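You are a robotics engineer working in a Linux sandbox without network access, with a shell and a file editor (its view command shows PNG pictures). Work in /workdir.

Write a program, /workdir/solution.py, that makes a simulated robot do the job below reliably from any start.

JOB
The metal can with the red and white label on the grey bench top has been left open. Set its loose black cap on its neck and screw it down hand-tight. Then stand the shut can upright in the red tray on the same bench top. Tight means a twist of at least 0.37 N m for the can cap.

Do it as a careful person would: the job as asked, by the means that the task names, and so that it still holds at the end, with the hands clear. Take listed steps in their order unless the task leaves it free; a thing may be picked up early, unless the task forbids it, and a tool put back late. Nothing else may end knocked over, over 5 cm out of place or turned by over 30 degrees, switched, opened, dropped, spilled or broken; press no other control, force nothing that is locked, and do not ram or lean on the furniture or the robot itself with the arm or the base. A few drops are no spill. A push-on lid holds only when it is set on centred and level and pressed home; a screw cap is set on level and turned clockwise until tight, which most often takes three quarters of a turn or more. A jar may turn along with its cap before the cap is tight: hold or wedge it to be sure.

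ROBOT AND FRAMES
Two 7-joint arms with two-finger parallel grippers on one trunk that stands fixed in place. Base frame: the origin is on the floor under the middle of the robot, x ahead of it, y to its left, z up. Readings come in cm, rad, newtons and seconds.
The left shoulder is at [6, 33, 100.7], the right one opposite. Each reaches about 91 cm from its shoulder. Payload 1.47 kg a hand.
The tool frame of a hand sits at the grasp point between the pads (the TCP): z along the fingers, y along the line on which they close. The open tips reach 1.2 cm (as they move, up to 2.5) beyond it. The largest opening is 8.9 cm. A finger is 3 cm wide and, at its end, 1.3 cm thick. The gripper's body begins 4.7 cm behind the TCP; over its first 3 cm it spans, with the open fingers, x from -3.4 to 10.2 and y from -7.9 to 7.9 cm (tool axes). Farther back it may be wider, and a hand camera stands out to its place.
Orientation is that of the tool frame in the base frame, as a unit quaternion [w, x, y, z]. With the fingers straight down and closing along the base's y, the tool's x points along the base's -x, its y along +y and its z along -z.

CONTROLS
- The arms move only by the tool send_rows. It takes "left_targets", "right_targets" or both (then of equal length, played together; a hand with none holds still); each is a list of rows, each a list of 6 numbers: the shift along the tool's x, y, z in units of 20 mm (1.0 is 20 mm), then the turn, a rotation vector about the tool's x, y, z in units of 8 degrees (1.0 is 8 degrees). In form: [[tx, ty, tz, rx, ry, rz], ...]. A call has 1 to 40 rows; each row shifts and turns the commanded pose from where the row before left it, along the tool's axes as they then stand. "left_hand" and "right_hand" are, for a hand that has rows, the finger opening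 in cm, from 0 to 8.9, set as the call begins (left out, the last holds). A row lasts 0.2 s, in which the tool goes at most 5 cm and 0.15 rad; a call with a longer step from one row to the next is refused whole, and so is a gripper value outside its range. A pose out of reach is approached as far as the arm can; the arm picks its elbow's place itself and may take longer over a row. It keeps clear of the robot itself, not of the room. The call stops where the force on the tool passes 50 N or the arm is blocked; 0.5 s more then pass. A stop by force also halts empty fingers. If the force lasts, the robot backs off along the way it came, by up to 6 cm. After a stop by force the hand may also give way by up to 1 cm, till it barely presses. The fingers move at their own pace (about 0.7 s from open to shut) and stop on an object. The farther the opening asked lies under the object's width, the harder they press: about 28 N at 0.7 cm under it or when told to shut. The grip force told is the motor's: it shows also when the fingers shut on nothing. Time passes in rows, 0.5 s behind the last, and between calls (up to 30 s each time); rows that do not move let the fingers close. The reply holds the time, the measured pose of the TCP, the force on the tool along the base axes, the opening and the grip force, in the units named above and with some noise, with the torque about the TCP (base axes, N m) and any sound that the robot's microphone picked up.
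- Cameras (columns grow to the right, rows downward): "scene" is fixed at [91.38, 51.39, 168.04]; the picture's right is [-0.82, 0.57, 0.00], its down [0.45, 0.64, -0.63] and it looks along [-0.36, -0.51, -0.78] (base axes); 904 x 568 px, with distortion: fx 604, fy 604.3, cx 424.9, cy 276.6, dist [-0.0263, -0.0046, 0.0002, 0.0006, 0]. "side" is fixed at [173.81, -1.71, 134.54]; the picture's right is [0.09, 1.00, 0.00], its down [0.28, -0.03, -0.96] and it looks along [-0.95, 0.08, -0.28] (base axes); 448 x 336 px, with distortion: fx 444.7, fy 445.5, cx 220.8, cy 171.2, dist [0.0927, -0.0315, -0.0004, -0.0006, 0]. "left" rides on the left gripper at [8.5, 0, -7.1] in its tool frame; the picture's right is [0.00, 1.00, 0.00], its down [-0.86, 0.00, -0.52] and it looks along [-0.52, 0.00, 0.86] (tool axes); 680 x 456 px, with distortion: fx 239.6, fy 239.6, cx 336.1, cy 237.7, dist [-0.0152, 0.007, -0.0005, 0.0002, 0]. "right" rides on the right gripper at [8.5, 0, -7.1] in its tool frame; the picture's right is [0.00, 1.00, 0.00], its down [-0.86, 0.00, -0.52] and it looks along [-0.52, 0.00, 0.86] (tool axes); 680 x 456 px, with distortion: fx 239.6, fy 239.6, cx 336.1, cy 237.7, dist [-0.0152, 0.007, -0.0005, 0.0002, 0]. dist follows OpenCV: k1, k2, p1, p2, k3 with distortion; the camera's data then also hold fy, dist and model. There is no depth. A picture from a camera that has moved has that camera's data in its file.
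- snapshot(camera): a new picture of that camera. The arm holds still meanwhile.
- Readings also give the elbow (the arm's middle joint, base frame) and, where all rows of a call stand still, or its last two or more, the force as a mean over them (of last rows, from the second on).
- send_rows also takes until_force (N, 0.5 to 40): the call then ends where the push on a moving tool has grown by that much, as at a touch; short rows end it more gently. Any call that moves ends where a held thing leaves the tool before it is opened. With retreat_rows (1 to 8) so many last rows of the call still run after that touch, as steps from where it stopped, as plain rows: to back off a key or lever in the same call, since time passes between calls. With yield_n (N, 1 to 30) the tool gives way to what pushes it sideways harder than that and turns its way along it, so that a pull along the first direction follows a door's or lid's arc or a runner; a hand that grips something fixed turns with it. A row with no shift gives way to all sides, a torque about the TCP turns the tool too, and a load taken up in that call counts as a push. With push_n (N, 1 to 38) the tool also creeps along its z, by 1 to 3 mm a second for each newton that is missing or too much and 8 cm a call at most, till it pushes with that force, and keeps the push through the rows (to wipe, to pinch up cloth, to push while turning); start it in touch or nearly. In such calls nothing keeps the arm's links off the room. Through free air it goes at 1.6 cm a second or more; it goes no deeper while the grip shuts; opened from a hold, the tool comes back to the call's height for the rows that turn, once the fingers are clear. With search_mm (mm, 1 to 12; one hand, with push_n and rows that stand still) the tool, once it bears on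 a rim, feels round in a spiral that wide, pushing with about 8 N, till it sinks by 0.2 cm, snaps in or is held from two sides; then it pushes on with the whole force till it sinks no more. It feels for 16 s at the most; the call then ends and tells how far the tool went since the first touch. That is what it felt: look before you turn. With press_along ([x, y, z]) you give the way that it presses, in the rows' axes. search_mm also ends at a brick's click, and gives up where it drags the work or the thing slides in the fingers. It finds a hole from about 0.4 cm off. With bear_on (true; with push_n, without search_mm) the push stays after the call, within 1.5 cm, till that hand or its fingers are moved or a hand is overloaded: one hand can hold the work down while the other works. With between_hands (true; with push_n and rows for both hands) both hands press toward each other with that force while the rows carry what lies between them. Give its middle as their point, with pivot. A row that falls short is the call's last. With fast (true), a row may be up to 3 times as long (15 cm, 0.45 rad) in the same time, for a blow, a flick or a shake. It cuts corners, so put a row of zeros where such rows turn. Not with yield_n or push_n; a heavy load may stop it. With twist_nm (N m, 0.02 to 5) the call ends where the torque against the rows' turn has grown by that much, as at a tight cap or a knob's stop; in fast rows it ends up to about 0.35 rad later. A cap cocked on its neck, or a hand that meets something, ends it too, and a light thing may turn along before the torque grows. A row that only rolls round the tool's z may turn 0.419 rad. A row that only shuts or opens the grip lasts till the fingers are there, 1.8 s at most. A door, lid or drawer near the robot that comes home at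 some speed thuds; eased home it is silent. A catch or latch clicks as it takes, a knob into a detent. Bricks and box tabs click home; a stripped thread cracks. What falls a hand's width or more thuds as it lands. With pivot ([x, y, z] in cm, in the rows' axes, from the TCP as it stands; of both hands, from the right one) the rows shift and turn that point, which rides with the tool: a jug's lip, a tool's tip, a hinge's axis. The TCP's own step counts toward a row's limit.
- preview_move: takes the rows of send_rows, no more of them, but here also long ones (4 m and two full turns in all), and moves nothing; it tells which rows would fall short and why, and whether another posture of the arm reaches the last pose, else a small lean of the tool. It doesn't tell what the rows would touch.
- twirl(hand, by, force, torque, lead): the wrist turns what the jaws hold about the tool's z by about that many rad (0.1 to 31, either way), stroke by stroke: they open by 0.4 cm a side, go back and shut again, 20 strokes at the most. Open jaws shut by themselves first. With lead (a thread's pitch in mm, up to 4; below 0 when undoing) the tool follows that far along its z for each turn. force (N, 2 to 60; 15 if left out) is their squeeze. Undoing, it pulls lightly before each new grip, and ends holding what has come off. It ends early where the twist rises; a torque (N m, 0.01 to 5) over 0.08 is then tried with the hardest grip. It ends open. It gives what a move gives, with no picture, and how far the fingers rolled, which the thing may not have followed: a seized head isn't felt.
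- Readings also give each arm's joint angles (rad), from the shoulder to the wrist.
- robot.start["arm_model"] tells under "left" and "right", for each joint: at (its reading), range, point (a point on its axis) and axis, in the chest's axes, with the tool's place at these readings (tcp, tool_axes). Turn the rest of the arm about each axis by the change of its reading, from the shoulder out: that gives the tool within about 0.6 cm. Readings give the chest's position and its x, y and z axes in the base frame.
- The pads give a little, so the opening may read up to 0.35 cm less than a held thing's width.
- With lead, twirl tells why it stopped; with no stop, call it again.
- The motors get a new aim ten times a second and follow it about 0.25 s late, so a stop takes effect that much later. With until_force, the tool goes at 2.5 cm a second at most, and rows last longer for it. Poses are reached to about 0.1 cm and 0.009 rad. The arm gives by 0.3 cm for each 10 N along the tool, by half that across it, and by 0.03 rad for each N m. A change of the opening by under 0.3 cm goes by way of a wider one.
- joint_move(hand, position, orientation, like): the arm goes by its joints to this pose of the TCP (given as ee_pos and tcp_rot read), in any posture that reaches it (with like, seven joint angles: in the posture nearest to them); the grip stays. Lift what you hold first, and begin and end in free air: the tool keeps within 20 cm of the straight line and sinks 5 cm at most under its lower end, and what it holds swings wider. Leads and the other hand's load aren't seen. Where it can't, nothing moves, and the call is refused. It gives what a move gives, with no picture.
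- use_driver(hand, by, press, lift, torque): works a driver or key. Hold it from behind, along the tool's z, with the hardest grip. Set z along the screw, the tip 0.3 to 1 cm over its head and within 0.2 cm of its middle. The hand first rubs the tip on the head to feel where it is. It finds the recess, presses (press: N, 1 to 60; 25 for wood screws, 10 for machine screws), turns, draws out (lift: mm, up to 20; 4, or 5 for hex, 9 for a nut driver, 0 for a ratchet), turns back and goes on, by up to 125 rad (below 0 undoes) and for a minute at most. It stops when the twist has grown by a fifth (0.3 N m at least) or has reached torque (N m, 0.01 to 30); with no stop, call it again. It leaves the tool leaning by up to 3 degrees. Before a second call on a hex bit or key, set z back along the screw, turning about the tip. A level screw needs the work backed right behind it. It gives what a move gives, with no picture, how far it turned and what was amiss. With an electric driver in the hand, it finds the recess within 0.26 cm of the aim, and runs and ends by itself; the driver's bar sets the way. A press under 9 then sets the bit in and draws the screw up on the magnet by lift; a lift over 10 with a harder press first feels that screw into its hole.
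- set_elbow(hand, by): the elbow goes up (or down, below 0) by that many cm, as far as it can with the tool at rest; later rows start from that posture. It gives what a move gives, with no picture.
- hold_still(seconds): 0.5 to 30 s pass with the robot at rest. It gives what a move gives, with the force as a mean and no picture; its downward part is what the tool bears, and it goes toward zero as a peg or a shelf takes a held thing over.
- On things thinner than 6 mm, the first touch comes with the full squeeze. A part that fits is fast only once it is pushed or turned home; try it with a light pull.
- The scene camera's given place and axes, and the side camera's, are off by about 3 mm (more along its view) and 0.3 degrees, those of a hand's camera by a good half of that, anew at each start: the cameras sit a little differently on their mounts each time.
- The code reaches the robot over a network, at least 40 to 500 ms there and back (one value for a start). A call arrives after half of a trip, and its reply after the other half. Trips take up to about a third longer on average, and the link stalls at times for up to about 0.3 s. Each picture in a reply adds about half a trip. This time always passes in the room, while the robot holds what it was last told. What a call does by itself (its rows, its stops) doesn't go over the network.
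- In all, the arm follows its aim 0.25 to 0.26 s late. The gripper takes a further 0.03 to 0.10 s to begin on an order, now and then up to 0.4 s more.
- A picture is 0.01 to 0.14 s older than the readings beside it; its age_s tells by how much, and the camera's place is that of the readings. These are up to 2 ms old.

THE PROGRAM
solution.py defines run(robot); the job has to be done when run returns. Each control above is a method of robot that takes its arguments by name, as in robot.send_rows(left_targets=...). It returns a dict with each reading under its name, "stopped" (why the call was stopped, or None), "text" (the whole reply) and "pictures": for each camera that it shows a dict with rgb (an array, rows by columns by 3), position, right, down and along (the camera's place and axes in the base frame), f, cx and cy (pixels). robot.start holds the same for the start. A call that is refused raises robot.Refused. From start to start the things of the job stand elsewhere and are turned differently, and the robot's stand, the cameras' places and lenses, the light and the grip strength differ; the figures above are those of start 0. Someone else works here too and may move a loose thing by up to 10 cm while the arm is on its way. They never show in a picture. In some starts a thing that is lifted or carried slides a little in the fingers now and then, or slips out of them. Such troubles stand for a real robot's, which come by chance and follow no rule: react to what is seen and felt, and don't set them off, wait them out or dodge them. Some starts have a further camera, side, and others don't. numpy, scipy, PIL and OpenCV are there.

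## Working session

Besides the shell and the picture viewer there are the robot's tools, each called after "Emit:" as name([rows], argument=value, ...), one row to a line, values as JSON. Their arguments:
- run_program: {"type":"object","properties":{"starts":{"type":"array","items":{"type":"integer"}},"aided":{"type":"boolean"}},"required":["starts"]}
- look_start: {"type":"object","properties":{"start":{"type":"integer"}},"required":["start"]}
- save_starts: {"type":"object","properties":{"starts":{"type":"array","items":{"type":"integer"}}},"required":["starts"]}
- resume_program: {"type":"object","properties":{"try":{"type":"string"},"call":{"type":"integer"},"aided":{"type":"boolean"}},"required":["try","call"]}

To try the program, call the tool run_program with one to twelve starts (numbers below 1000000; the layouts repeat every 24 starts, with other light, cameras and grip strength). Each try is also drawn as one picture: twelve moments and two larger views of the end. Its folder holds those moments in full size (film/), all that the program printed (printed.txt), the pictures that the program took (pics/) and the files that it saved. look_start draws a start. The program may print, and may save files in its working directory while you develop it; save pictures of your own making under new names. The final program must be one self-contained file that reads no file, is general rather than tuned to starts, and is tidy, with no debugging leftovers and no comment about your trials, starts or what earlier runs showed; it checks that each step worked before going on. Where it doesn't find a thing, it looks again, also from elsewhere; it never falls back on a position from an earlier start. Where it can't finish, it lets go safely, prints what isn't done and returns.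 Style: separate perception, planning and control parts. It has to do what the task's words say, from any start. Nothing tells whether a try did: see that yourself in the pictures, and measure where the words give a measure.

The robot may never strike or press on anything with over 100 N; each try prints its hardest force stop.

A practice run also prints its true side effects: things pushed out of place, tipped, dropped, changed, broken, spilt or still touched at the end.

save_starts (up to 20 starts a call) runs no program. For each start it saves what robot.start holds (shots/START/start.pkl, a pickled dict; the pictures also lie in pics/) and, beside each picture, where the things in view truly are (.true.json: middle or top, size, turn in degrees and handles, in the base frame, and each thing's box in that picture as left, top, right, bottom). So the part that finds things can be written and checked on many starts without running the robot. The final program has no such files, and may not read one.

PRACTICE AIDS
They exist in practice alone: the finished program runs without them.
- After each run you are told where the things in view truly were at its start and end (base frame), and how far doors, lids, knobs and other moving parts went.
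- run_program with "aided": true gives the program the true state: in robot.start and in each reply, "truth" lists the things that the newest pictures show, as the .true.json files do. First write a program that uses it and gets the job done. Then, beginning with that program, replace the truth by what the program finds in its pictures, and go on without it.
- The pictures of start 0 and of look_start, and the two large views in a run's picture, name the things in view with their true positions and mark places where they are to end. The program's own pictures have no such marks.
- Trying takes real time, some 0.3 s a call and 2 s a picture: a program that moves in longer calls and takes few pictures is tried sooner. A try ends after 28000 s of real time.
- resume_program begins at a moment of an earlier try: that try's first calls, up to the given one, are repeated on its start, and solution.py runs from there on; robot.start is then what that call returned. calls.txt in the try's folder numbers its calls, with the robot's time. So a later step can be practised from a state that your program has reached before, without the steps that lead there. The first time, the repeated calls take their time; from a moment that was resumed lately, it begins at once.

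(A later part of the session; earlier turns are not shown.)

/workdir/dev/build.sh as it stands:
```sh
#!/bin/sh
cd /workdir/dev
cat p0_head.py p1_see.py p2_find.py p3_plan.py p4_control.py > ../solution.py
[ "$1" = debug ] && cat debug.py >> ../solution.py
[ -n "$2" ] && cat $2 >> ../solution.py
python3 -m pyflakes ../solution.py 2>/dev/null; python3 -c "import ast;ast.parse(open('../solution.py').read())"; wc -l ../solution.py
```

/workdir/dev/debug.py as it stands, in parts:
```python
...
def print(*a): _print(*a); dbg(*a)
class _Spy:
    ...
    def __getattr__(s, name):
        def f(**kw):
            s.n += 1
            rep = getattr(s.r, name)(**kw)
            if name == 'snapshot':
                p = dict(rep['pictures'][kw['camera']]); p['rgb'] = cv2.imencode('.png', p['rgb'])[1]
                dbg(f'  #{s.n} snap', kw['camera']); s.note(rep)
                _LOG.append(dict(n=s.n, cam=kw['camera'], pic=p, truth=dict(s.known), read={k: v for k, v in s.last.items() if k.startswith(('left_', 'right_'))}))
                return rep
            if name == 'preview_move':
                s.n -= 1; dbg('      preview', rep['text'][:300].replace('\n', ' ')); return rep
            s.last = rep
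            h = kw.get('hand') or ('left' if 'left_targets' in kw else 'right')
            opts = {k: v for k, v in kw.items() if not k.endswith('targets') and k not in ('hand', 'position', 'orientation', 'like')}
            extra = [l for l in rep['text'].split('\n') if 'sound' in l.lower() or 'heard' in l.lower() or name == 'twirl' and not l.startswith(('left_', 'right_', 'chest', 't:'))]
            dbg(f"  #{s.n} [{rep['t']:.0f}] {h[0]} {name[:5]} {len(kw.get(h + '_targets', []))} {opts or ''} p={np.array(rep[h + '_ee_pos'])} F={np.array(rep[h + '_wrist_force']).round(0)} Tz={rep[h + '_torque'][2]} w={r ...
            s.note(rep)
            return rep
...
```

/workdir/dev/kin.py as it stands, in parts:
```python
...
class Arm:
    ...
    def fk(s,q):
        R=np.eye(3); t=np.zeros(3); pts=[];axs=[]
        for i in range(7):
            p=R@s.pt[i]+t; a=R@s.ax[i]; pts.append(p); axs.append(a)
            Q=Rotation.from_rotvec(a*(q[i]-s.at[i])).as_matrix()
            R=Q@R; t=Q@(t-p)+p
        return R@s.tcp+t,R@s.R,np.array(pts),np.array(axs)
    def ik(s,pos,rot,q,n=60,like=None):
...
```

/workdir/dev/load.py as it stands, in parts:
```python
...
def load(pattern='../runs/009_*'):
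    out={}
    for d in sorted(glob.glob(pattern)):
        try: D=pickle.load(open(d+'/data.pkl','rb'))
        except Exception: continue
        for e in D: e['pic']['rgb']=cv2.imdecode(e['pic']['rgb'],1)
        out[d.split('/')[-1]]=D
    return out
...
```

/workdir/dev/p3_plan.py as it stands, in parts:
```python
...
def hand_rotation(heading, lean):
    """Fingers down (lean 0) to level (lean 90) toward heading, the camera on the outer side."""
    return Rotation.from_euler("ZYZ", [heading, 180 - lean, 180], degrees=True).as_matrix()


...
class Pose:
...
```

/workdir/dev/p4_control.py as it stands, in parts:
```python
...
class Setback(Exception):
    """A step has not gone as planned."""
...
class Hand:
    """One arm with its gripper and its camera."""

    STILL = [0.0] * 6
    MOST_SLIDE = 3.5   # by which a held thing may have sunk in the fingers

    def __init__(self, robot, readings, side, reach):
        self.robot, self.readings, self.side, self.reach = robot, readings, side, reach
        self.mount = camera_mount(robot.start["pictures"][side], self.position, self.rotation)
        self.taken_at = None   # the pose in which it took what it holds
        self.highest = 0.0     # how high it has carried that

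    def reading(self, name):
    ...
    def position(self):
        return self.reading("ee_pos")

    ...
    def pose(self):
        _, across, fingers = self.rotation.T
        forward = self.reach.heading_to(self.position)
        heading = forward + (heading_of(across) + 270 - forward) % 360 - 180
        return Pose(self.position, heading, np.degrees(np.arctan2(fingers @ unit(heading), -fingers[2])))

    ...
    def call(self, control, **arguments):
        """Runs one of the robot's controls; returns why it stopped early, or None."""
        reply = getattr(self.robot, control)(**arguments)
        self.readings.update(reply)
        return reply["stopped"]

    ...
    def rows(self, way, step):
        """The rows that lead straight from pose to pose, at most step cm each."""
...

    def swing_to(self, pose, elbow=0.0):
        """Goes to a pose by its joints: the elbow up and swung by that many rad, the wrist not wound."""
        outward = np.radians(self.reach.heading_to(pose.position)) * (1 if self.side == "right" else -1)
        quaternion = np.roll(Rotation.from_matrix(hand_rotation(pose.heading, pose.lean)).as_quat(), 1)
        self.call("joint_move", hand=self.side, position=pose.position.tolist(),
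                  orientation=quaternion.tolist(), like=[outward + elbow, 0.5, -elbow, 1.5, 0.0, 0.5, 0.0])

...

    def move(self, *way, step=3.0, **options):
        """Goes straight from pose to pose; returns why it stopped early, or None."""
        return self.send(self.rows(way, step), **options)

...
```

```bash
cd /workdir/dev; cp p4_control.py p4_control.v3; python3 - <<'EOF'
s=open('p4_control.py').read()
a=s.index("    def swing_to(self"); b=s.index("    def move(self")
s=s[:a]+'''    def swing_to(self, pose):
        """Goes to a pose by its joints, into the posture with the elbow out and no joint wound up."""
        quaternion = np.roll(Rotation.from_matrix(hand_rotation(pose.heading, pose.lean)).as_quat(), 1)
        self.call("joint_move", hand=self.side, position=pose.position.tolist(),
                  orientation=quaternion.tolist(), like=self.ELBOW_OUT)

    def line_up(self, start, *way):
        """Goes to start, in free air, and finds a posture from which the arm can follow the whole way."""
        self.move(start)
        for elbow_rise in (8, -16, None):
            preview = self.robot.preview_move(**{f"{self.side}_targets": self.rows(way, step=25)})
            if "every row is in reach" in preview["text"]:
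                return
            if elbow_rise:
                self.call("set_elbow", hand=self.side, by=elbow_rise)
        raise Setback(f"the {self.side} arm cannot follow the planned way")

'''+s[b:]
s=s.replace('''    MOST_SLIDE = 3.5 ''','''    ELBOW_OUT = [-1.8, 1.3, 2.3, 2.0, -1.0, 1.3, 0.0]   # joint angles
    MOST_SLIDE = 3.5 ''')
open('p4_control.py','w').write(s)
s=open('debug.py').read()
s=s.replace("""q={np.array(rep[h + '_joint angles']).round(1) if name == 'joint_move' else round(rep[h + '_joint angles'][6], 1)}""","""q={np.array(rep[h + '_joint angles']).round(1)} ez={rep[h + '_elbow'][2]:.0f}""")
open('debug.py','w').write(s)
EOF
./build.sh debug
```

```text
1261 ../solution.py
```

Emit:
run_program(starts=[21,19], aided=true)

```text
start 21: the program ran to its end; ended at 312 s after 142 calls; force stops 0; side effects: none; picture: runs/024_start21/film.png
truly, at the start (base frame, cm): empty cement can middle [83.6, -5.4, 88.4], turned 32.0 degrees; red parts tray middle [70.7, 18.8, 84.2], turned 69.0 degrees
truly, at the end (base frame, cm): empty cement can middle [70.4, 18.8, 88.8], turned 33.0 degrees; red parts tray middle [70.7, 18.8, 84.2], turned 69.0 degrees; can cap middle [70.4, 18.8, 96.8], turned 9.0 degrees
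truly, parts that move: left out button slides from 0 (shut) to 4 (open) mm: -0 at the start, -0 to -0 on the way, -0 at the end
The cap is tightened to 0.66 N m.
Done: the can is shut tight and stands in the tray.

start 19: the program ran to its end; ended at 327 s after 161 calls; force stops 0; side effects: none; picture: runs/024_start19/film.png
truly, at the start (base frame, cm): empty cement can middle [73.2, -9.8, 88.4], turned -109.0 degrees; red parts tray middle [74.0, 10.7, 84.2], turned -151.0 degrees
truly, at the end (base frame, cm): empty cement can middle [74.4, 10.6, 88.8], turned -102.0 degrees; red parts tray middle [74.0, 10.7, 84.2], turned -151.0 degrees; can cap middle [74.4, 10.6, 96.8], turned 10.0 degrees
truly, parts that move: left out button slides from 0 (shut) to 4 (open) mm: -0 at the start, -0 to -0 on the way, -0 at the end
The cap is tightened to 0.63 N m.
Setback: the right hand lost what it held
Done: the can is shut tight and stands in the tray.
```

```bash
cd /workdir/runs; grep -v "find_\|TRUE\|snap\|refine" 024_start21/log.txt | sed 's/F=\[[^]]*\] Tz=[^ ]* //' | cut -c1-170
```

```text
== clear_hands
  #1 [5] r joint 0  p=[ 49.99 -48.05 118.05] w=8.88 q=[-2.2  1.   2.2  2.1 -0.5  1.  -0.3] ez=118  
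  #2 [11] l joint 0  p=[ 50.01  48.02 118.01] w=8.9 q=[-2.2  1.   2.2  2.1 -0.5  1.  -0.3] ez=118  
== survey
  #3 [14] r send_ 10  p=[ 54.17 -19.89 116.01] w=8.88 q=[-2.2  0.5  2.6  2.2 -0.5  0.7  0.4] ez=128  
  #4 [16] l send_ 9  p=[ 54.19  24.01 115.98] w=8.9 q=[-2.2  0.6  2.6  2.2 -0.6  0.7  0.4] ez=127  
  #7 [20] r send_ 6  p=[ 65.89 -32.07 115.91] w=8.88 q=[-1.9  0.1  1.9  1.8  0.   0.8 -0.2] ez=130  
  #8 [22] l send_ 6  p=[ 66.05  11.96 116.04] w=8.9 q=[-2.  -0.2  2.3  1.6  0.   0.8  0.2] ez=129  
      read_scene -> Scene(bench=np.float64(79.92004016855523), edge=59.75, tray=Tray(centre=array([70.68, 18.88, 79.93]), heading=np.float64(69.1768559786277)), can=array
== move_can
== take_can
  #11 [37] l send_ 14  p=[ 49.79  48.11 118.17] w=8.9 q=[-2.3  0.9  2.2  2.1 -0.4  1.  -0.4] ez=121  
  #12 [39] r send_ 9  p=[ 72.18  -9.36 109.9 ] w=8.88 q=[-2.  -0.4  2.3  1.8  0.8  0.2 -0.6] ez=127  
      preview every row is in reach
  #13 [41] r send_ 3 {'right_hand': 8.9} p=[ 72.41  -9.52 101.76] w=8.88 q=[-2.3 -0.4  2.7  1.8  1.3  0.  -1.1] ez=125  
  #15 [42] r send_ 3 {'right_hand': 8.9} p=[75.07 -8.26 95.78] w=8.88 q=[-2.2 -0.6  2.6  1.6  1.6  0.1 -1.3] ez=121  
      tray_has_moved -> False (0.1s)
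  #17 [44] r send_ 2  p=[77.81 -7.4  94.07] w=8.88 q=[-2.3 -0.8  2.5  1.5  1.6  0.2 -1.2] ez=118  
  #18 [44] r send_ 1  p=[77.76 -7.68 94.09] w=8.88 q=[-2.3 -0.8  2.5  1.5  1.7  0.2 -1.3] ez=119  
  #19 [45] r send_ 1  p=[77.79 -7.54 94.19] w=8.88 q=[-2.3 -0.8  2.5  1.5  1.6  0.2 -1.2] ez=118  
  #20 [49] r send_ 7 {'until_force': 4} p=[83.19 -5.54 90.17] w=8.88 q=[-2.3 -1.1  2.5  1.2  1.6  0.2 -1. ] ez=111  
  #21 [50] r send_ 4 {'right_hand': 0.0} p=[83.2  -5.44 90.18] w=7.71 q=[-2.3 -1.1  2.5  1.2  1.6  0.2 -1. ] ez=111  
  #22 [54] r send_ 16  p=[65.15 -7.39 91.56] w=7.71 q=[-1.8 -0.6  2.3  1.9  2.3  0.2 -1.9] ez=123  
  #23 [56] r send_ 5 {'until_force': 3} p=[65.2  -7.31 90.19] w=7.71 q=[-1.8 -0.6  2.2  1.9  2.4  0.2 -1.9] ez=123 stopped in row 5 (right hand): the force on the tool ch
  #24 [57] r send_ 3 {'right_hand': 8.9} p=[65.14 -7.26 90.21] w=8.88 q=[-1.8 -0.6  2.2  1.9  2.4  0.2 -1.9] ez=123  
== clear_hands
  #25 [59] r send_ 6  p=[58.96 -9.5  94.66] w=8.88 q=[-1.5 -0.4  2.   2.1  2.5  0.1 -2.1] ez=127  
  #26 [61] r send_ 4  p=[ 58.96  -9.36 104.9 ] w=8.88 q=[-2.2 -0.1  2.8  1.9  2.4 -0.3 -2.3] ez=130  
  #27 [62] r send_ 14 {'right_hand': 8.9} p=[ 57.47 -14.72 106.86] w=8.88 q=[-2.4  0.   2.8  1.9  3.1 -0.3 -3.1] ez=130  
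  #28 [67] r joint 0  p=[ 50.03 -48.   118.02] w=8.88 q=[-2.2  1.   2.2  2.1 -0.5  1.  -0.3] ez=118  
  #29 [68] l joint 0  p=[ 49.98  47.98 118.01] w=8.9 q=[-2.3  0.9  2.2  2.1 -0.4  1.  -0.4] ez=121  
== survey
  #30 [71] r send_ 10  p=[ 53.75 -19.91 115.65] w=8.88 q=[-2.2  0.5  2.6  2.2 -0.6  0.7  0.4] ez=128  
  #31 [72] r send_ 1  p=[ 54.06 -20.02 116.07] w=8.88 q=[-2.2  0.5  2.6  2.2 -0.6  0.7  0.4] ez=128  
  #32 [74] l send_ 9  p=[ 53.96  23.93 115.93] w=8.9 q=[-2.4  0.5  2.7  2.2 -0.5  0.7  0.3] ez=128  
      read_scene -> None (1.7s)
  #35 [78] r send_ 6  p=[ 66.14 -32.04 116.24] w=8.88 q=[-1.8  0.   1.8  1.7  0.1  0.8 -0.2] ez=130  
  #36 [81] l send_ 6  p=[ 66.    12.17 116.17] w=8.9 q=[-2.2 -0.1  2.5  1.6 -0.   0.8  0.2] ez=129  
      read_scene -> Scene(bench=np.float64(79.92004016855523), edge=59.75, tray=Tray(centre=array([70.71, 18.86, 79.92]), heading=np.float64(69.15487065566676)), can=arra
== take_can
  #39 [87] r send_ 8  p=[ 50.2  -47.97 117.87] w=8.88 q=[-2.3  0.9  2.2  2.1 -0.4  1.  -0.5] ez=121  
  #40 [90] l send_ 8  p=[ 53.12  -1.21 109.77] w=8.9 q=[-1.9  0.2  2.6  2.3 -2.6  0.5  2.6] ez=130  
      preview every row is in reach
  #41 [91] l send_ 4 {'left_hand': 8.9} p=[ 52.83  -1.49 100.58] w=8.9 q=[-1.8 -0.   2.5  2.4 -2.7  0.7  2.9] ez=130  
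  #43 [93] l send_ 5 {'left_hand': 8.9} p=[56.44 -2.93 88.25] w=8.9 q=[-2.3 -0.4  3.   2.3 -2.8  1.   3.1] ez=126  
      tray_has_moved -> False (0.0s)
  #45 [94] l send_ 1  p=[59.21 -4.26 87.65] w=8.9 q=[-2.3 -0.5  3.   2.1 -2.8  0.9  3.1] ez=124  
  #46 [95] l send_ 1  p=[58.9  -4.1  87.99] w=8.9 q=[-2.3 -0.5  3.   2.2 -2.8  0.9  3.1] ez=125  
  #47 [96] l send_ 1  p=[58.98 -4.18 87.66] w=8.9 q=[-2.3 -0.5  3.   2.2 -2.8  0.9  3.1] ez=124  
  #48 [99] l send_ 7 {'until_force': 4} p=[65.34 -7.01 86.82] w=8.9 q=[-2.4 -0.7  3.   1.9 -2.8  0.8  3. ] ez=121  
  #49 [101] l send_ 4 {'left_hand': 0.0} p=[65.36 -7.   86.92] w=7.91 q=[-2.4 -0.7  3.   1.9 -2.9  0.8  3.1] ez=121  
  #50 [104] r send_ 12  p=[ 62.65 -15.61 109.76] w=8.88 q=[-0.3  0.7  1.1  1.  -0.6  1.8 -0.7] ez=122  
      preview every row is in reach
  #51 [106] r send_ 4  p=[ 63.28 -15.46 102.27] w=8.88 q=[-0.4  0.7  1.1  1.3 -0.6  1.5 -0.7] ez=122  
== take_cap
  #53 [109] r send_ 13 {'right_hand': 6.2} p=[ 70.43 -20.12 102.27] w=6.22 q=[-0.1  0.9  0.7  0.8 -0.5  1.7  0.4] ez=117  
  #55 [112] r send_ 8  p=[ 72.   -19.96  87.44] w=6.22 q=[-0.2  1.   0.8  1.1 -0.6  1.3  0.5] ez=115  
  #57 [115] r send_ 10 {'until_force': 3} p=[ 71.99 -20.13  82.53] w=6.22 q=[-0.2  1.   0.7  1.2 -0.7  1.2  0.6] ez=113  
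  #58 [116] r send_ 1 {'until_force': 3} p=[ 71.91 -20.1   82.76] w=6.22 q=[-0.2  1.   0.7  1.2 -0.6  1.2  0.6] ez=113  
  #59 [117] r send_ 6 {'until_force': 3} p=[ 71.88 -20.07  82.09] w=6.22 q=[-0.2  1.   0.7  1.2 -0.7  1.2  0.6] ez=113 stopped in row 4 (right hand): the force on the too
  #60 [118] r send_ 1  p=[ 71.91 -19.98  82.53] w=6.22 q=[-0.2  1.   0.7  1.2 -0.6  1.2  0.6] ez=114  
  #61 [120] r send_ 4 {'right_hand': 0.0} p=[ 71.91 -19.99  82.51] w=4.16 q=[-0.2  1.   0.7  1.2 -0.6  1.2  0.6] ez=114  
  #62 [122] r send_ 11  p=[ 65.35  -7.19 100.58] w=4.16 q=[ 0.   0.8  0.8  1.  -0.5  1.6  0.7] ez=119  
== seat_cap
  #63 [124] r send_ 5 {'until_force': 3} p=[65.74 -7.03 98.38] w=4.16 q=[ 0.   0.8  0.8  1.  -0.5  1.5  0.7] ez=118 stopped in row 5 (right hand): the force on the tool c
  #64 [142] r send_ 5 {'push_n': 8, 'search_mm': 5} p=[65.63 -7.56 98.38] w=4.16 q=[-0.   0.8  0.8  1.1 -0.5  1.5  0.7] ez=119  
      cap_foot_height -> 95.96011803905306 (0.0s)
  #66 [144] r send_ 3 {'right_hand': 6.2} p=[65.63 -7.42 98.36] w=6.15 q=[-0.   0.8  0.8  1.1 -0.5  1.5  0.7] ez=119  
== screw_cap
  #67 [147] r send_ 13  p=[65.66 -7.72 97.48] w=6.15 q=[-0.1  0.9  0.9  1.  -0.7  1.6 -0.6] ez=117  
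  #68 [148] r send_ 2  p=[65.61 -7.02 98.01] w=6.15 q=[-0.1  0.9  0.9  1.  -0.7  1.5 -0.6] ez=118  
  #69 [175] r twirl 0 {'by': 6.283185307179586, 'force': 20, 'torque': 0.3, 'lead': 4} p=[65.76 -7.04 97.71] w=6.23 q=[ 0.1  0.8  0.6  1.  -0.4  1.5 -0.4] ez=119 the twis
  #70 [176] r send_ 3 {'right_hand': 6.2} p=[65.59 -7.03 97.92] w=6.23 q=[ 0.   0.8  0.7  1.  -0.5  1.5 -0.7] ez=119  
  #71 [177] r send_ 4 {'right_hand': 0.0} p=[65.65 -7.06 97.9 ] w=4.17 q=[ 0.   0.8  0.7  1.  -0.5  1.5 -0.7] ez=119  
  #72 [179] r send_ 4  p=[65.62 -7.07 97.91] w=4.17 q=[ 0.   0.8  0.7  1.  -0.5  1.5 -0.7] ez=119  
  #73 [180] r send_ 3 {'right_hand': 6.2} p=[65.63 -7.07 97.84] w=6.17 q=[ 0.   0.8  0.7  1.  -0.5  1.5 -0.6] ez=119  
The cap is tightened to 0.66 N m.
== clear_hands
  #74 [182] r send_ 6  p=[ 65.66  -6.95 105.76] w=6.17 q=[ 0.2  0.9  0.6  0.5 -0.5  1.8 -0.7] ez=116  
  #75 [183] r send_ 1  p=[ 65.62  -6.92 105.78] w=6.17 q=[ 0.2  0.9  0.6  0.5 -0.5  1.8 -0.7] ez=116  
  #76 [187] r send_ 16 {'right_hand': 8.9} p=[ 49.96 -48.07 118.17] w=8.89 q=[-0.9 -0.4  0.2  2.   0.8  1.2 -1.3] ez=130  
  #77 [191] r joint 0  p=[ 49.97 -47.99 118.01] w=8.89 q=[-2.2  1.   2.2  2.1 -0.5  1.  -0.3] ez=119  
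  #78 [192] l send_ 3 {'left_hand': 8.9} p=[65.44 -6.94 86.9 ] w=8.88 q=[-2.4 -0.7  3.   1.9 -2.9  0.8  3.1] ez=121  
  #79 [194] l send_ 6  p=[58.32 -3.58 87.93] w=8.88 q=[-2.3 -0.5  3.   2.2 -2.8  0.9  3.1] ez=125  
  #80 [196] l send_ 6  p=[ 58.01  -3.69 104.86] w=8.88 q=[-2.1 -0.1  2.7  2.1 -2.7  0.5  2.9] ez=129  
  #81 [200] l send_ 18 {'left_hand': 8.9} p=[ 50.08  48.01 118.2 ] w=8.88 q=[-1.6  0.3  1.2  1.4 -2.8 -1.2  2.1] ez=128  
  #82 [204] l joint 0  p=[ 49.96  48.04 118.07] w=8.88 q=[-2.2  1.   2.2  2.1 -0.5  1.  -0.3] ez=118  
== survey
  #83 [206] r send_ 10  p=[ 53.95 -19.87 116.11] w=8.89 q=[-2.2  0.5  2.6  2.2 -0.6  0.7  0.4] ez=128  
  #84 [209] l send_ 9  p=[ 54.08  24.2  116.23] w=8.88 q=[-2.2  0.6  2.6  2.2 -0.6  0.7  0.4] ez=128  
      read_scene -> Scene(bench=np.float64(79.92004016855523), edge=59.75, tray=Tray(centre=array([70.68, 18.95, 79.95]), heading=np.float64(69.27276956886946)), can=arra
== move_can
== take_can
  #87 [215] l send_ 9  p=[ 49.91  48.13 117.85] w=8.88 q=[-2.2  1.   2.2  2.1 -0.5  1.  -0.3] ez=118  
  #88 [216] r send_ 4  p=[ 54.86 -12.7  109.93] w=8.89 q=[-2.1  0.4  2.5  2.4 -0.7  0.1  0.4] ez=129  
      preview every row is in reach
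  #89 [218] r send_ 3 {'right_hand': 8.9} p=[ 55.24 -12.71 101.54] w=8.89 q=[-2.4  0.2  2.6  2.5 -0.7 -0.3  0.5] ez=131  
  #91 [219] r send_ 3 {'right_hand': 8.9} p=[ 58.39 -10.89  96.01] w=8.89 q=[-2.3 -0.1  2.6  2.5 -0.6 -0.5  0.5] ez=129  
  #92 [220] r send_ 1 {'right_hand': 8.9} p=[ 58.05 -11.13  95.74] w=8.89 q=[-2.3 -0.1  2.6  2.5 -0.6 -0.5  0.4] ez=129  
      tray_has_moved -> False (0.1s)
  #94 [221] r send_ 1  p=[ 60.14 -10.18  94.18] w=8.89 q=[-2.4 -0.2  2.6  2.4 -0.6 -0.5  0.5] ez=128  
  #95 [222] r send_ 1  p=[60.27 -9.91 94.07] w=8.89 q=[-2.4 -0.3  2.6  2.4 -0.6 -0.5  0.5] ez=128  
  #96 [225] r send_ 7 {'until_force': 4} p=[65.41 -7.31 90.33] w=8.89 q=[-2.4 -0.5  2.6  2.1 -0.6 -0.5  0.6] ez=124  
  #97 [226] r send_ 1 {'until_force': 4} p=[65.29 -7.26 90.09] w=8.89 q=[-2.4 -0.5  2.6  2.2 -0.6 -0.6  0.6] ez=124  
  #98 [228] r send_ 4 {'right_hand': 0.0} p=[65.32 -7.26 90.11] w=7.86 q=[-2.4 -0.5  2.6  2.2 -0.6 -0.6  0.6] ez=124  
  #99 [230] r send_ 8  p=[66.86 -1.1  91.41] w=7.86 q=[-2.4 -0.6  2.7  2.  -0.6 -0.4  0.7] ez=123  
  #100 [232] r send_ 5 {'until_force': 3} p=[66.67 -0.94 90.14] w=7.86 q=[-2.3 -0.6  2.6  2.  -0.6 -0.5  0.7] ez=123 stopped in row 5 (right hand): the force on the tool 
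  #101 [233] r send_ 3 {'right_hand': 8.9} p=[66.62 -1.02 90.16] w=8.88 q=[-2.3 -0.6  2.6  2.  -0.6 -0.5  0.7] ez=123  
== clear_hands
  #102 [235] r send_ 6  p=[60.75 -4.16 94.61] w=8.88 q=[-2.1 -0.3  2.5  2.3 -0.5 -0.4  0.6] ez=127  
  #103 [237] r send_ 4  p=[ 60.84  -4.16 105.2 ] w=8.88 q=[-1.7 -0.4  1.8  1.9 -1.7 -0.6  1.9] ez=127  
  #104 [242] r send_ 16 {'right_hand': 8.9} p=[ 49.86 -47.97 117.85] w=8.88 q=[-1.6  0.2  1.   1.4 -2.6 -1.2  2. ] ez=129  
  #105 [246] r joint 0  p=[ 50.05 -47.96 117.98] w=8.88 q=[-2.2  1.   2.2  2.1 -0.5  1.  -0.3] ez=118  
  #106 [247] l joint 0  p=[ 50.07  48.05 118.03] w=8.88 q=[-2.2  1.   2.2  2.1 -0.5  1.  -0.3] ez=118  
== survey
  #107 [250] r send_ 10  p=[ 53.88 -20.1  115.79] w=8.88 q=[-2.2  0.5  2.6  2.2 -0.6  0.7  0.4] ez=128  
  #108 [253] l send_ 9  p=[ 54.29  24.29 115.91] w=8.88 q=[-2.2  0.6  2.6  2.2 -0.6  0.7  0.4] ez=128  
  #109 [254] l send_ 1  p=[ 54.01  23.91 116.1 ] w=8.88 q=[-2.2  0.6  2.6  2.2 -0.6  0.7  0.4] ez=128  
      read_scene -> None (2.2s)
  #112 [258] r send_ 6  p=[ 65.95 -32.06 116.31] w=8.88 q=[-1.8  0.1  1.9  1.8  0.   0.8 -0.2] ez=130  
  #113 [260] l send_ 6  p=[ 65.91  11.79 115.93] w=8.88 q=[-2.  -0.2  2.3  1.6  0.   0.8  0.2] ez=129  
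      read_scene -> Scene(bench=np.float64(79.92004016855523), edge=59.75, tray=Tray(centre=array([70.7 , 18.81, 80.  ]), heading=np.float64(69.12936474805981)), can=arra
== move_can
== take_can
  #116 [268] l send_ 14  p=[ 50.2   47.9  118.14] w=8.88 q=[-2.3  0.9  2.2  2.1 -0.4  1.  -0.5] ez=121  
  #117 [271] r send_ 9  p=[ 57.83  -8.23 109.83] w=8.88 q=[-1.6  0.3  2.1  2.3 -0.2  0.1 -0.2] ez=129  
      preview every row is in reach
  #118 [272] r send_ 3 {'right_hand': 8.9} p=[ 57.3   -8.28 101.54] w=8.88 q=[-1.3  0.3  1.7  2.4 -0.2 -0.2 -0.2] ez=129  
  #120 [274] r send_ 3 {'right_hand': 8.9} p=[60.36 -5.69 95.73] w=8.88 q=[-0.6  0.4  1.   2.3 -0.  -0.3 -0.4] ez=127  
      tray_has_moved -> False (0.1s)
  #122 [275] r send_ 1  p=[62.27 -4.5  94.39] w=8.88 q=[-0.4  0.4  0.9  2.3  0.  -0.3 -0.4] ez=126  
  #123 [277] r send_ 1  p=[62.13 -4.51 94.02] w=8.88 q=[-0.4  0.4  0.9  2.3  0.  -0.3 -0.4] ez=126  
  #124 [280] r send_ 7 {'until_force': 4} p=[66.8  -1.06 90.17] w=8.88 q=[-0.1  0.6  0.6  2.   0.1 -0.4 -0.5] ez=122  
  #125 [282] r send_ 4 {'right_hand': 0.0} p=[66.78 -1.04 90.2 ] w=7.94 q=[-0.1  0.6  0.6  2.   0.1 -0.4 -0.5] ez=122  
  #126 [286] r send_ 15  p=[ 70.44  18.68 101.14] w=7.94 q=[ 0.7  0.8 -0.   1.3  0.1  0.1 -0.1] ez=118  
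  #127 [291] r send_ 24 {'until_force': 3} p=[70.09 18.48 90.59] w=7.88 q=[ 0.7  0.9 -0.   1.4  0.1 -0.1 -0.1] ez=114 stopped in row 24 (right hand): the force on the too
  #128 [293] r send_ 3 {'right_hand': 8.9} p=[70.08 18.49 90.6 ] w=8.91 q=[ 0.7  0.9 -0.   1.4  0.1 -0.1 -0.1] ez=114  
== clear_hands
  #129 [294] r send_ 6  p=[65.07 14.19 95.24] w=8.91 q=[ 0.7  0.6  0.   1.7  0.1 -0.2 -0.1] ez=121  
  #130 [296] r send_ 4  p=[ 65.02  14.2  104.95] w=8.91 q=[ 0.7  0.5 -0.   1.7  0.1  0.1 -0.1] ez=125  
  #131 [301] r send_ 22 {'right_hand': 8.9} p=[ 50.45 -47.95 118.  ] w=8.91 q=[-0.  -0.4 -0.4  2.1  0.5  1.  -1.1] ez=129  
  #132 [306] r joint 0  p=[ 50.   -48.01 118.01] w=8.91 q=[-2.2  1.   2.2  2.1 -0.5  1.  -0.3] ez=119  
  #133 [306] l joint 0  p=[ 50.03  48.02 118.01] w=8.88 q=[-2.3  0.9  2.2  2.1 -0.4  1.  -0.4] ez=121  
== survey
  #134 [309] r send_ 10  p=[ 54.17 -19.87 116.27] w=8.91 q=[-2.2  0.5  2.6  2.2 -0.5  0.7  0.4] ez=128  
  #135 [311] l send_ 9  p=[ 54.2   24.04 115.9 ] w=8.88 q=[-2.4  0.5  2.7  2.2 -0.5  0.7  0.3] ez=129  
      read_scene -> Scene(bench=np.float64(79.92004016855523), edge=59.75, tray=Tray(centre=array([70.6 , 18.87, 79.97]), heading=np.float64(69.21055791093501)), can=arra
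Done: the can is shut tight and stands in the tray.
```

```bash
cd /workdir/dev; cat > t_kin.py <<'EOF'
from kin import *
st=pickle.load(open('/workdir/runs/022_start21/data.pkl','rb'))['start']
A=Arm(st,'right')
def follow(A,q,a,b):
    n=2+int(np.linalg.norm(a.position-b.position)/2+abs(a.heading-b.heading)/6+abs(a.lean-b.lean)/6); qs=[]
    for s in np.linspace(0,1,n)[1:]:
        q,e=A.ik(a.position+(b.position-a.position)*s,hand_rotation(a.heading+(b.heading-a.heading)*s,a.lean+(b.lean-a.lean)*s),q,n=8); qs.append([*q,e])
    return q,np.array(qs)
if __name__=='__main__':
    rest=Pose(np.array([50.,-48,118]),25,45); vp=Pose(np.array([54.,-20,116]),15,42); vp2=Pose(np.array([66.,-32,116]),10,35); s=Pose(np.array([72.2,-9.4,110]),20,55)
    for q in ([-2.2,1,2.2,2.1,-.5,1,-.3],[-1.8,1.5,2.3,2.0,-1.1,1.4,0],[-1.6,1.8,2.3,2.0,-1.4,1.5,0.2]):
        q,e=A.ik(rest.position,hand_rotation(25,45),q); print(q.round(1),A.fk(q)[2][3].round())
        p=rest
        for g in (vp,vp2,s):
            q,_=follow(A,q,p,g); p=g; print('   ',q.round(1),A.fk(q)[2][3].round())
EOF
python3 t_kin.py; grep -A2 "== screw_cap" ../runs/022_start{3,14,15,16,18}/log.txt | cut -c1-150
```

```text
[-2.2  1.   2.2  2.1 -0.5  1.  -0.3] [ -5. -54. 119.]
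    [-2.2  0.5  2.6  2.2 -0.5  0.7  0.4] [  2. -43. 128.]
    [-1.9  0.1  1.9  1.8  0.1  0.8 -0.2] [ 11. -34. 130.]
    [-2.1 -0.3  2.4  1.8  0.8  0.2 -0.6] [ 16. -23. 127.]
[-1.8  1.5  2.3  2.  -1.1  1.4 -0. ] [  3. -62. 107.]
    [-1.5  1.   2.3  2.1 -1.2  1.2  0.8] [ 13. -55. 120.]
    [-1.3  0.9  1.9  1.7 -1.1  1.3  0.5] [ 18. -53. 120.]
    [-0.8  0.9  1.6  1.7 -1.6  0.8  0.9] [ 26. -46. 118.]
[-1.6  1.6  2.5  2.  -1.2  1.6  0.1] [  8. -63. 103.]
    [-1.2  1.2  2.3  2.1 -1.4  1.4  0.8] [ 19. -56. 114.]
    [-1.1  1.2  2.1  1.7 -1.4  1.5  0.5] [ 22. -54. 114.]
    [-0.7  1.3  1.8  1.7 -1.9  1.   0.8] [ 30. -48. 111.]
../runs/022_start3/log.txt:== screw_cap
../runs/022_start3/log.txt-  #58 [133] r send_ 16  p=[63.85 -1.29 97.53] F=[-0.  0. -0.] Tz=-0.03 w=6.14 q=-0.8  
../runs/022_start3/log.txt-  #59 [134] r send_ 2  p=[63.37 -1.   98.07] F=[-0. -0. -0.] Tz=0.02 w=6.14 q=-0.8  
--
../runs/022_start14/log.txt:== screw_cap
../runs/022_start14/log.txt-  #60 [137] r send_ 14  p=[62.74 -0.89 98.26] F=[0. 0. 1.] Tz=0.01 w=6.2 q=-0.8  
../runs/022_start14/log.txt-  #61 [164] r twirl 0 {'by': 6.283185307179586, 'force': 20, 'torque': 0.3, 'lead': 4} p=[62.81 -0.81 98.02] F=[-1. -0.  0
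--
../runs/022_start15/log.txt:== screw_cap
../runs/022_start15/log.txt-  #62 [130] r send_ 10  p=[ 66.09 -29.68  98.09] F=[ 0. -1.  0.] Tz=-0.03 w=6.18 q=-0.9  
../runs/022_start15/log.txt-  #63 [131] r send_ 1  p=[ 66.24 -29.63  98.35] F=[ 0. -1.  1.] Tz=0.0 w=6.18 q=-0.9  
--
../runs/022_start16/log.txt:== screw_cap
../runs/022_start16/log.txt-  #58 [135] r send_ 21  p=[65.79 -4.33 97.79] F=[-0.  0. -0.] Tz=-0.01 w=6.18 q=-0.8  
../runs/022_start16/log.txt-  #59 [136] r send_ 2  p=[65.12 -3.83 98.23] F=[ 0.  0. -0.] Tz=0.0 w=6.18 q=-0.8  
--
../runs/022_start18/log.txt:== screw_cap
../runs/022_start18/log.txt-  #57 [124] r send_ 15  p=[66.04 -6.98 98.09] F=[1. 0. 0.] Tz=0.03 w=6.25 q=-0.9  
../runs/022_start18/log.txt-  #58 [150] r twirl 0 {'by': 6.283185307179586, 'force': 20, 'torque': 0.3, 'lead': 4} p=[65.91 -7.02 97.74] F=[-0. -0.  1
```

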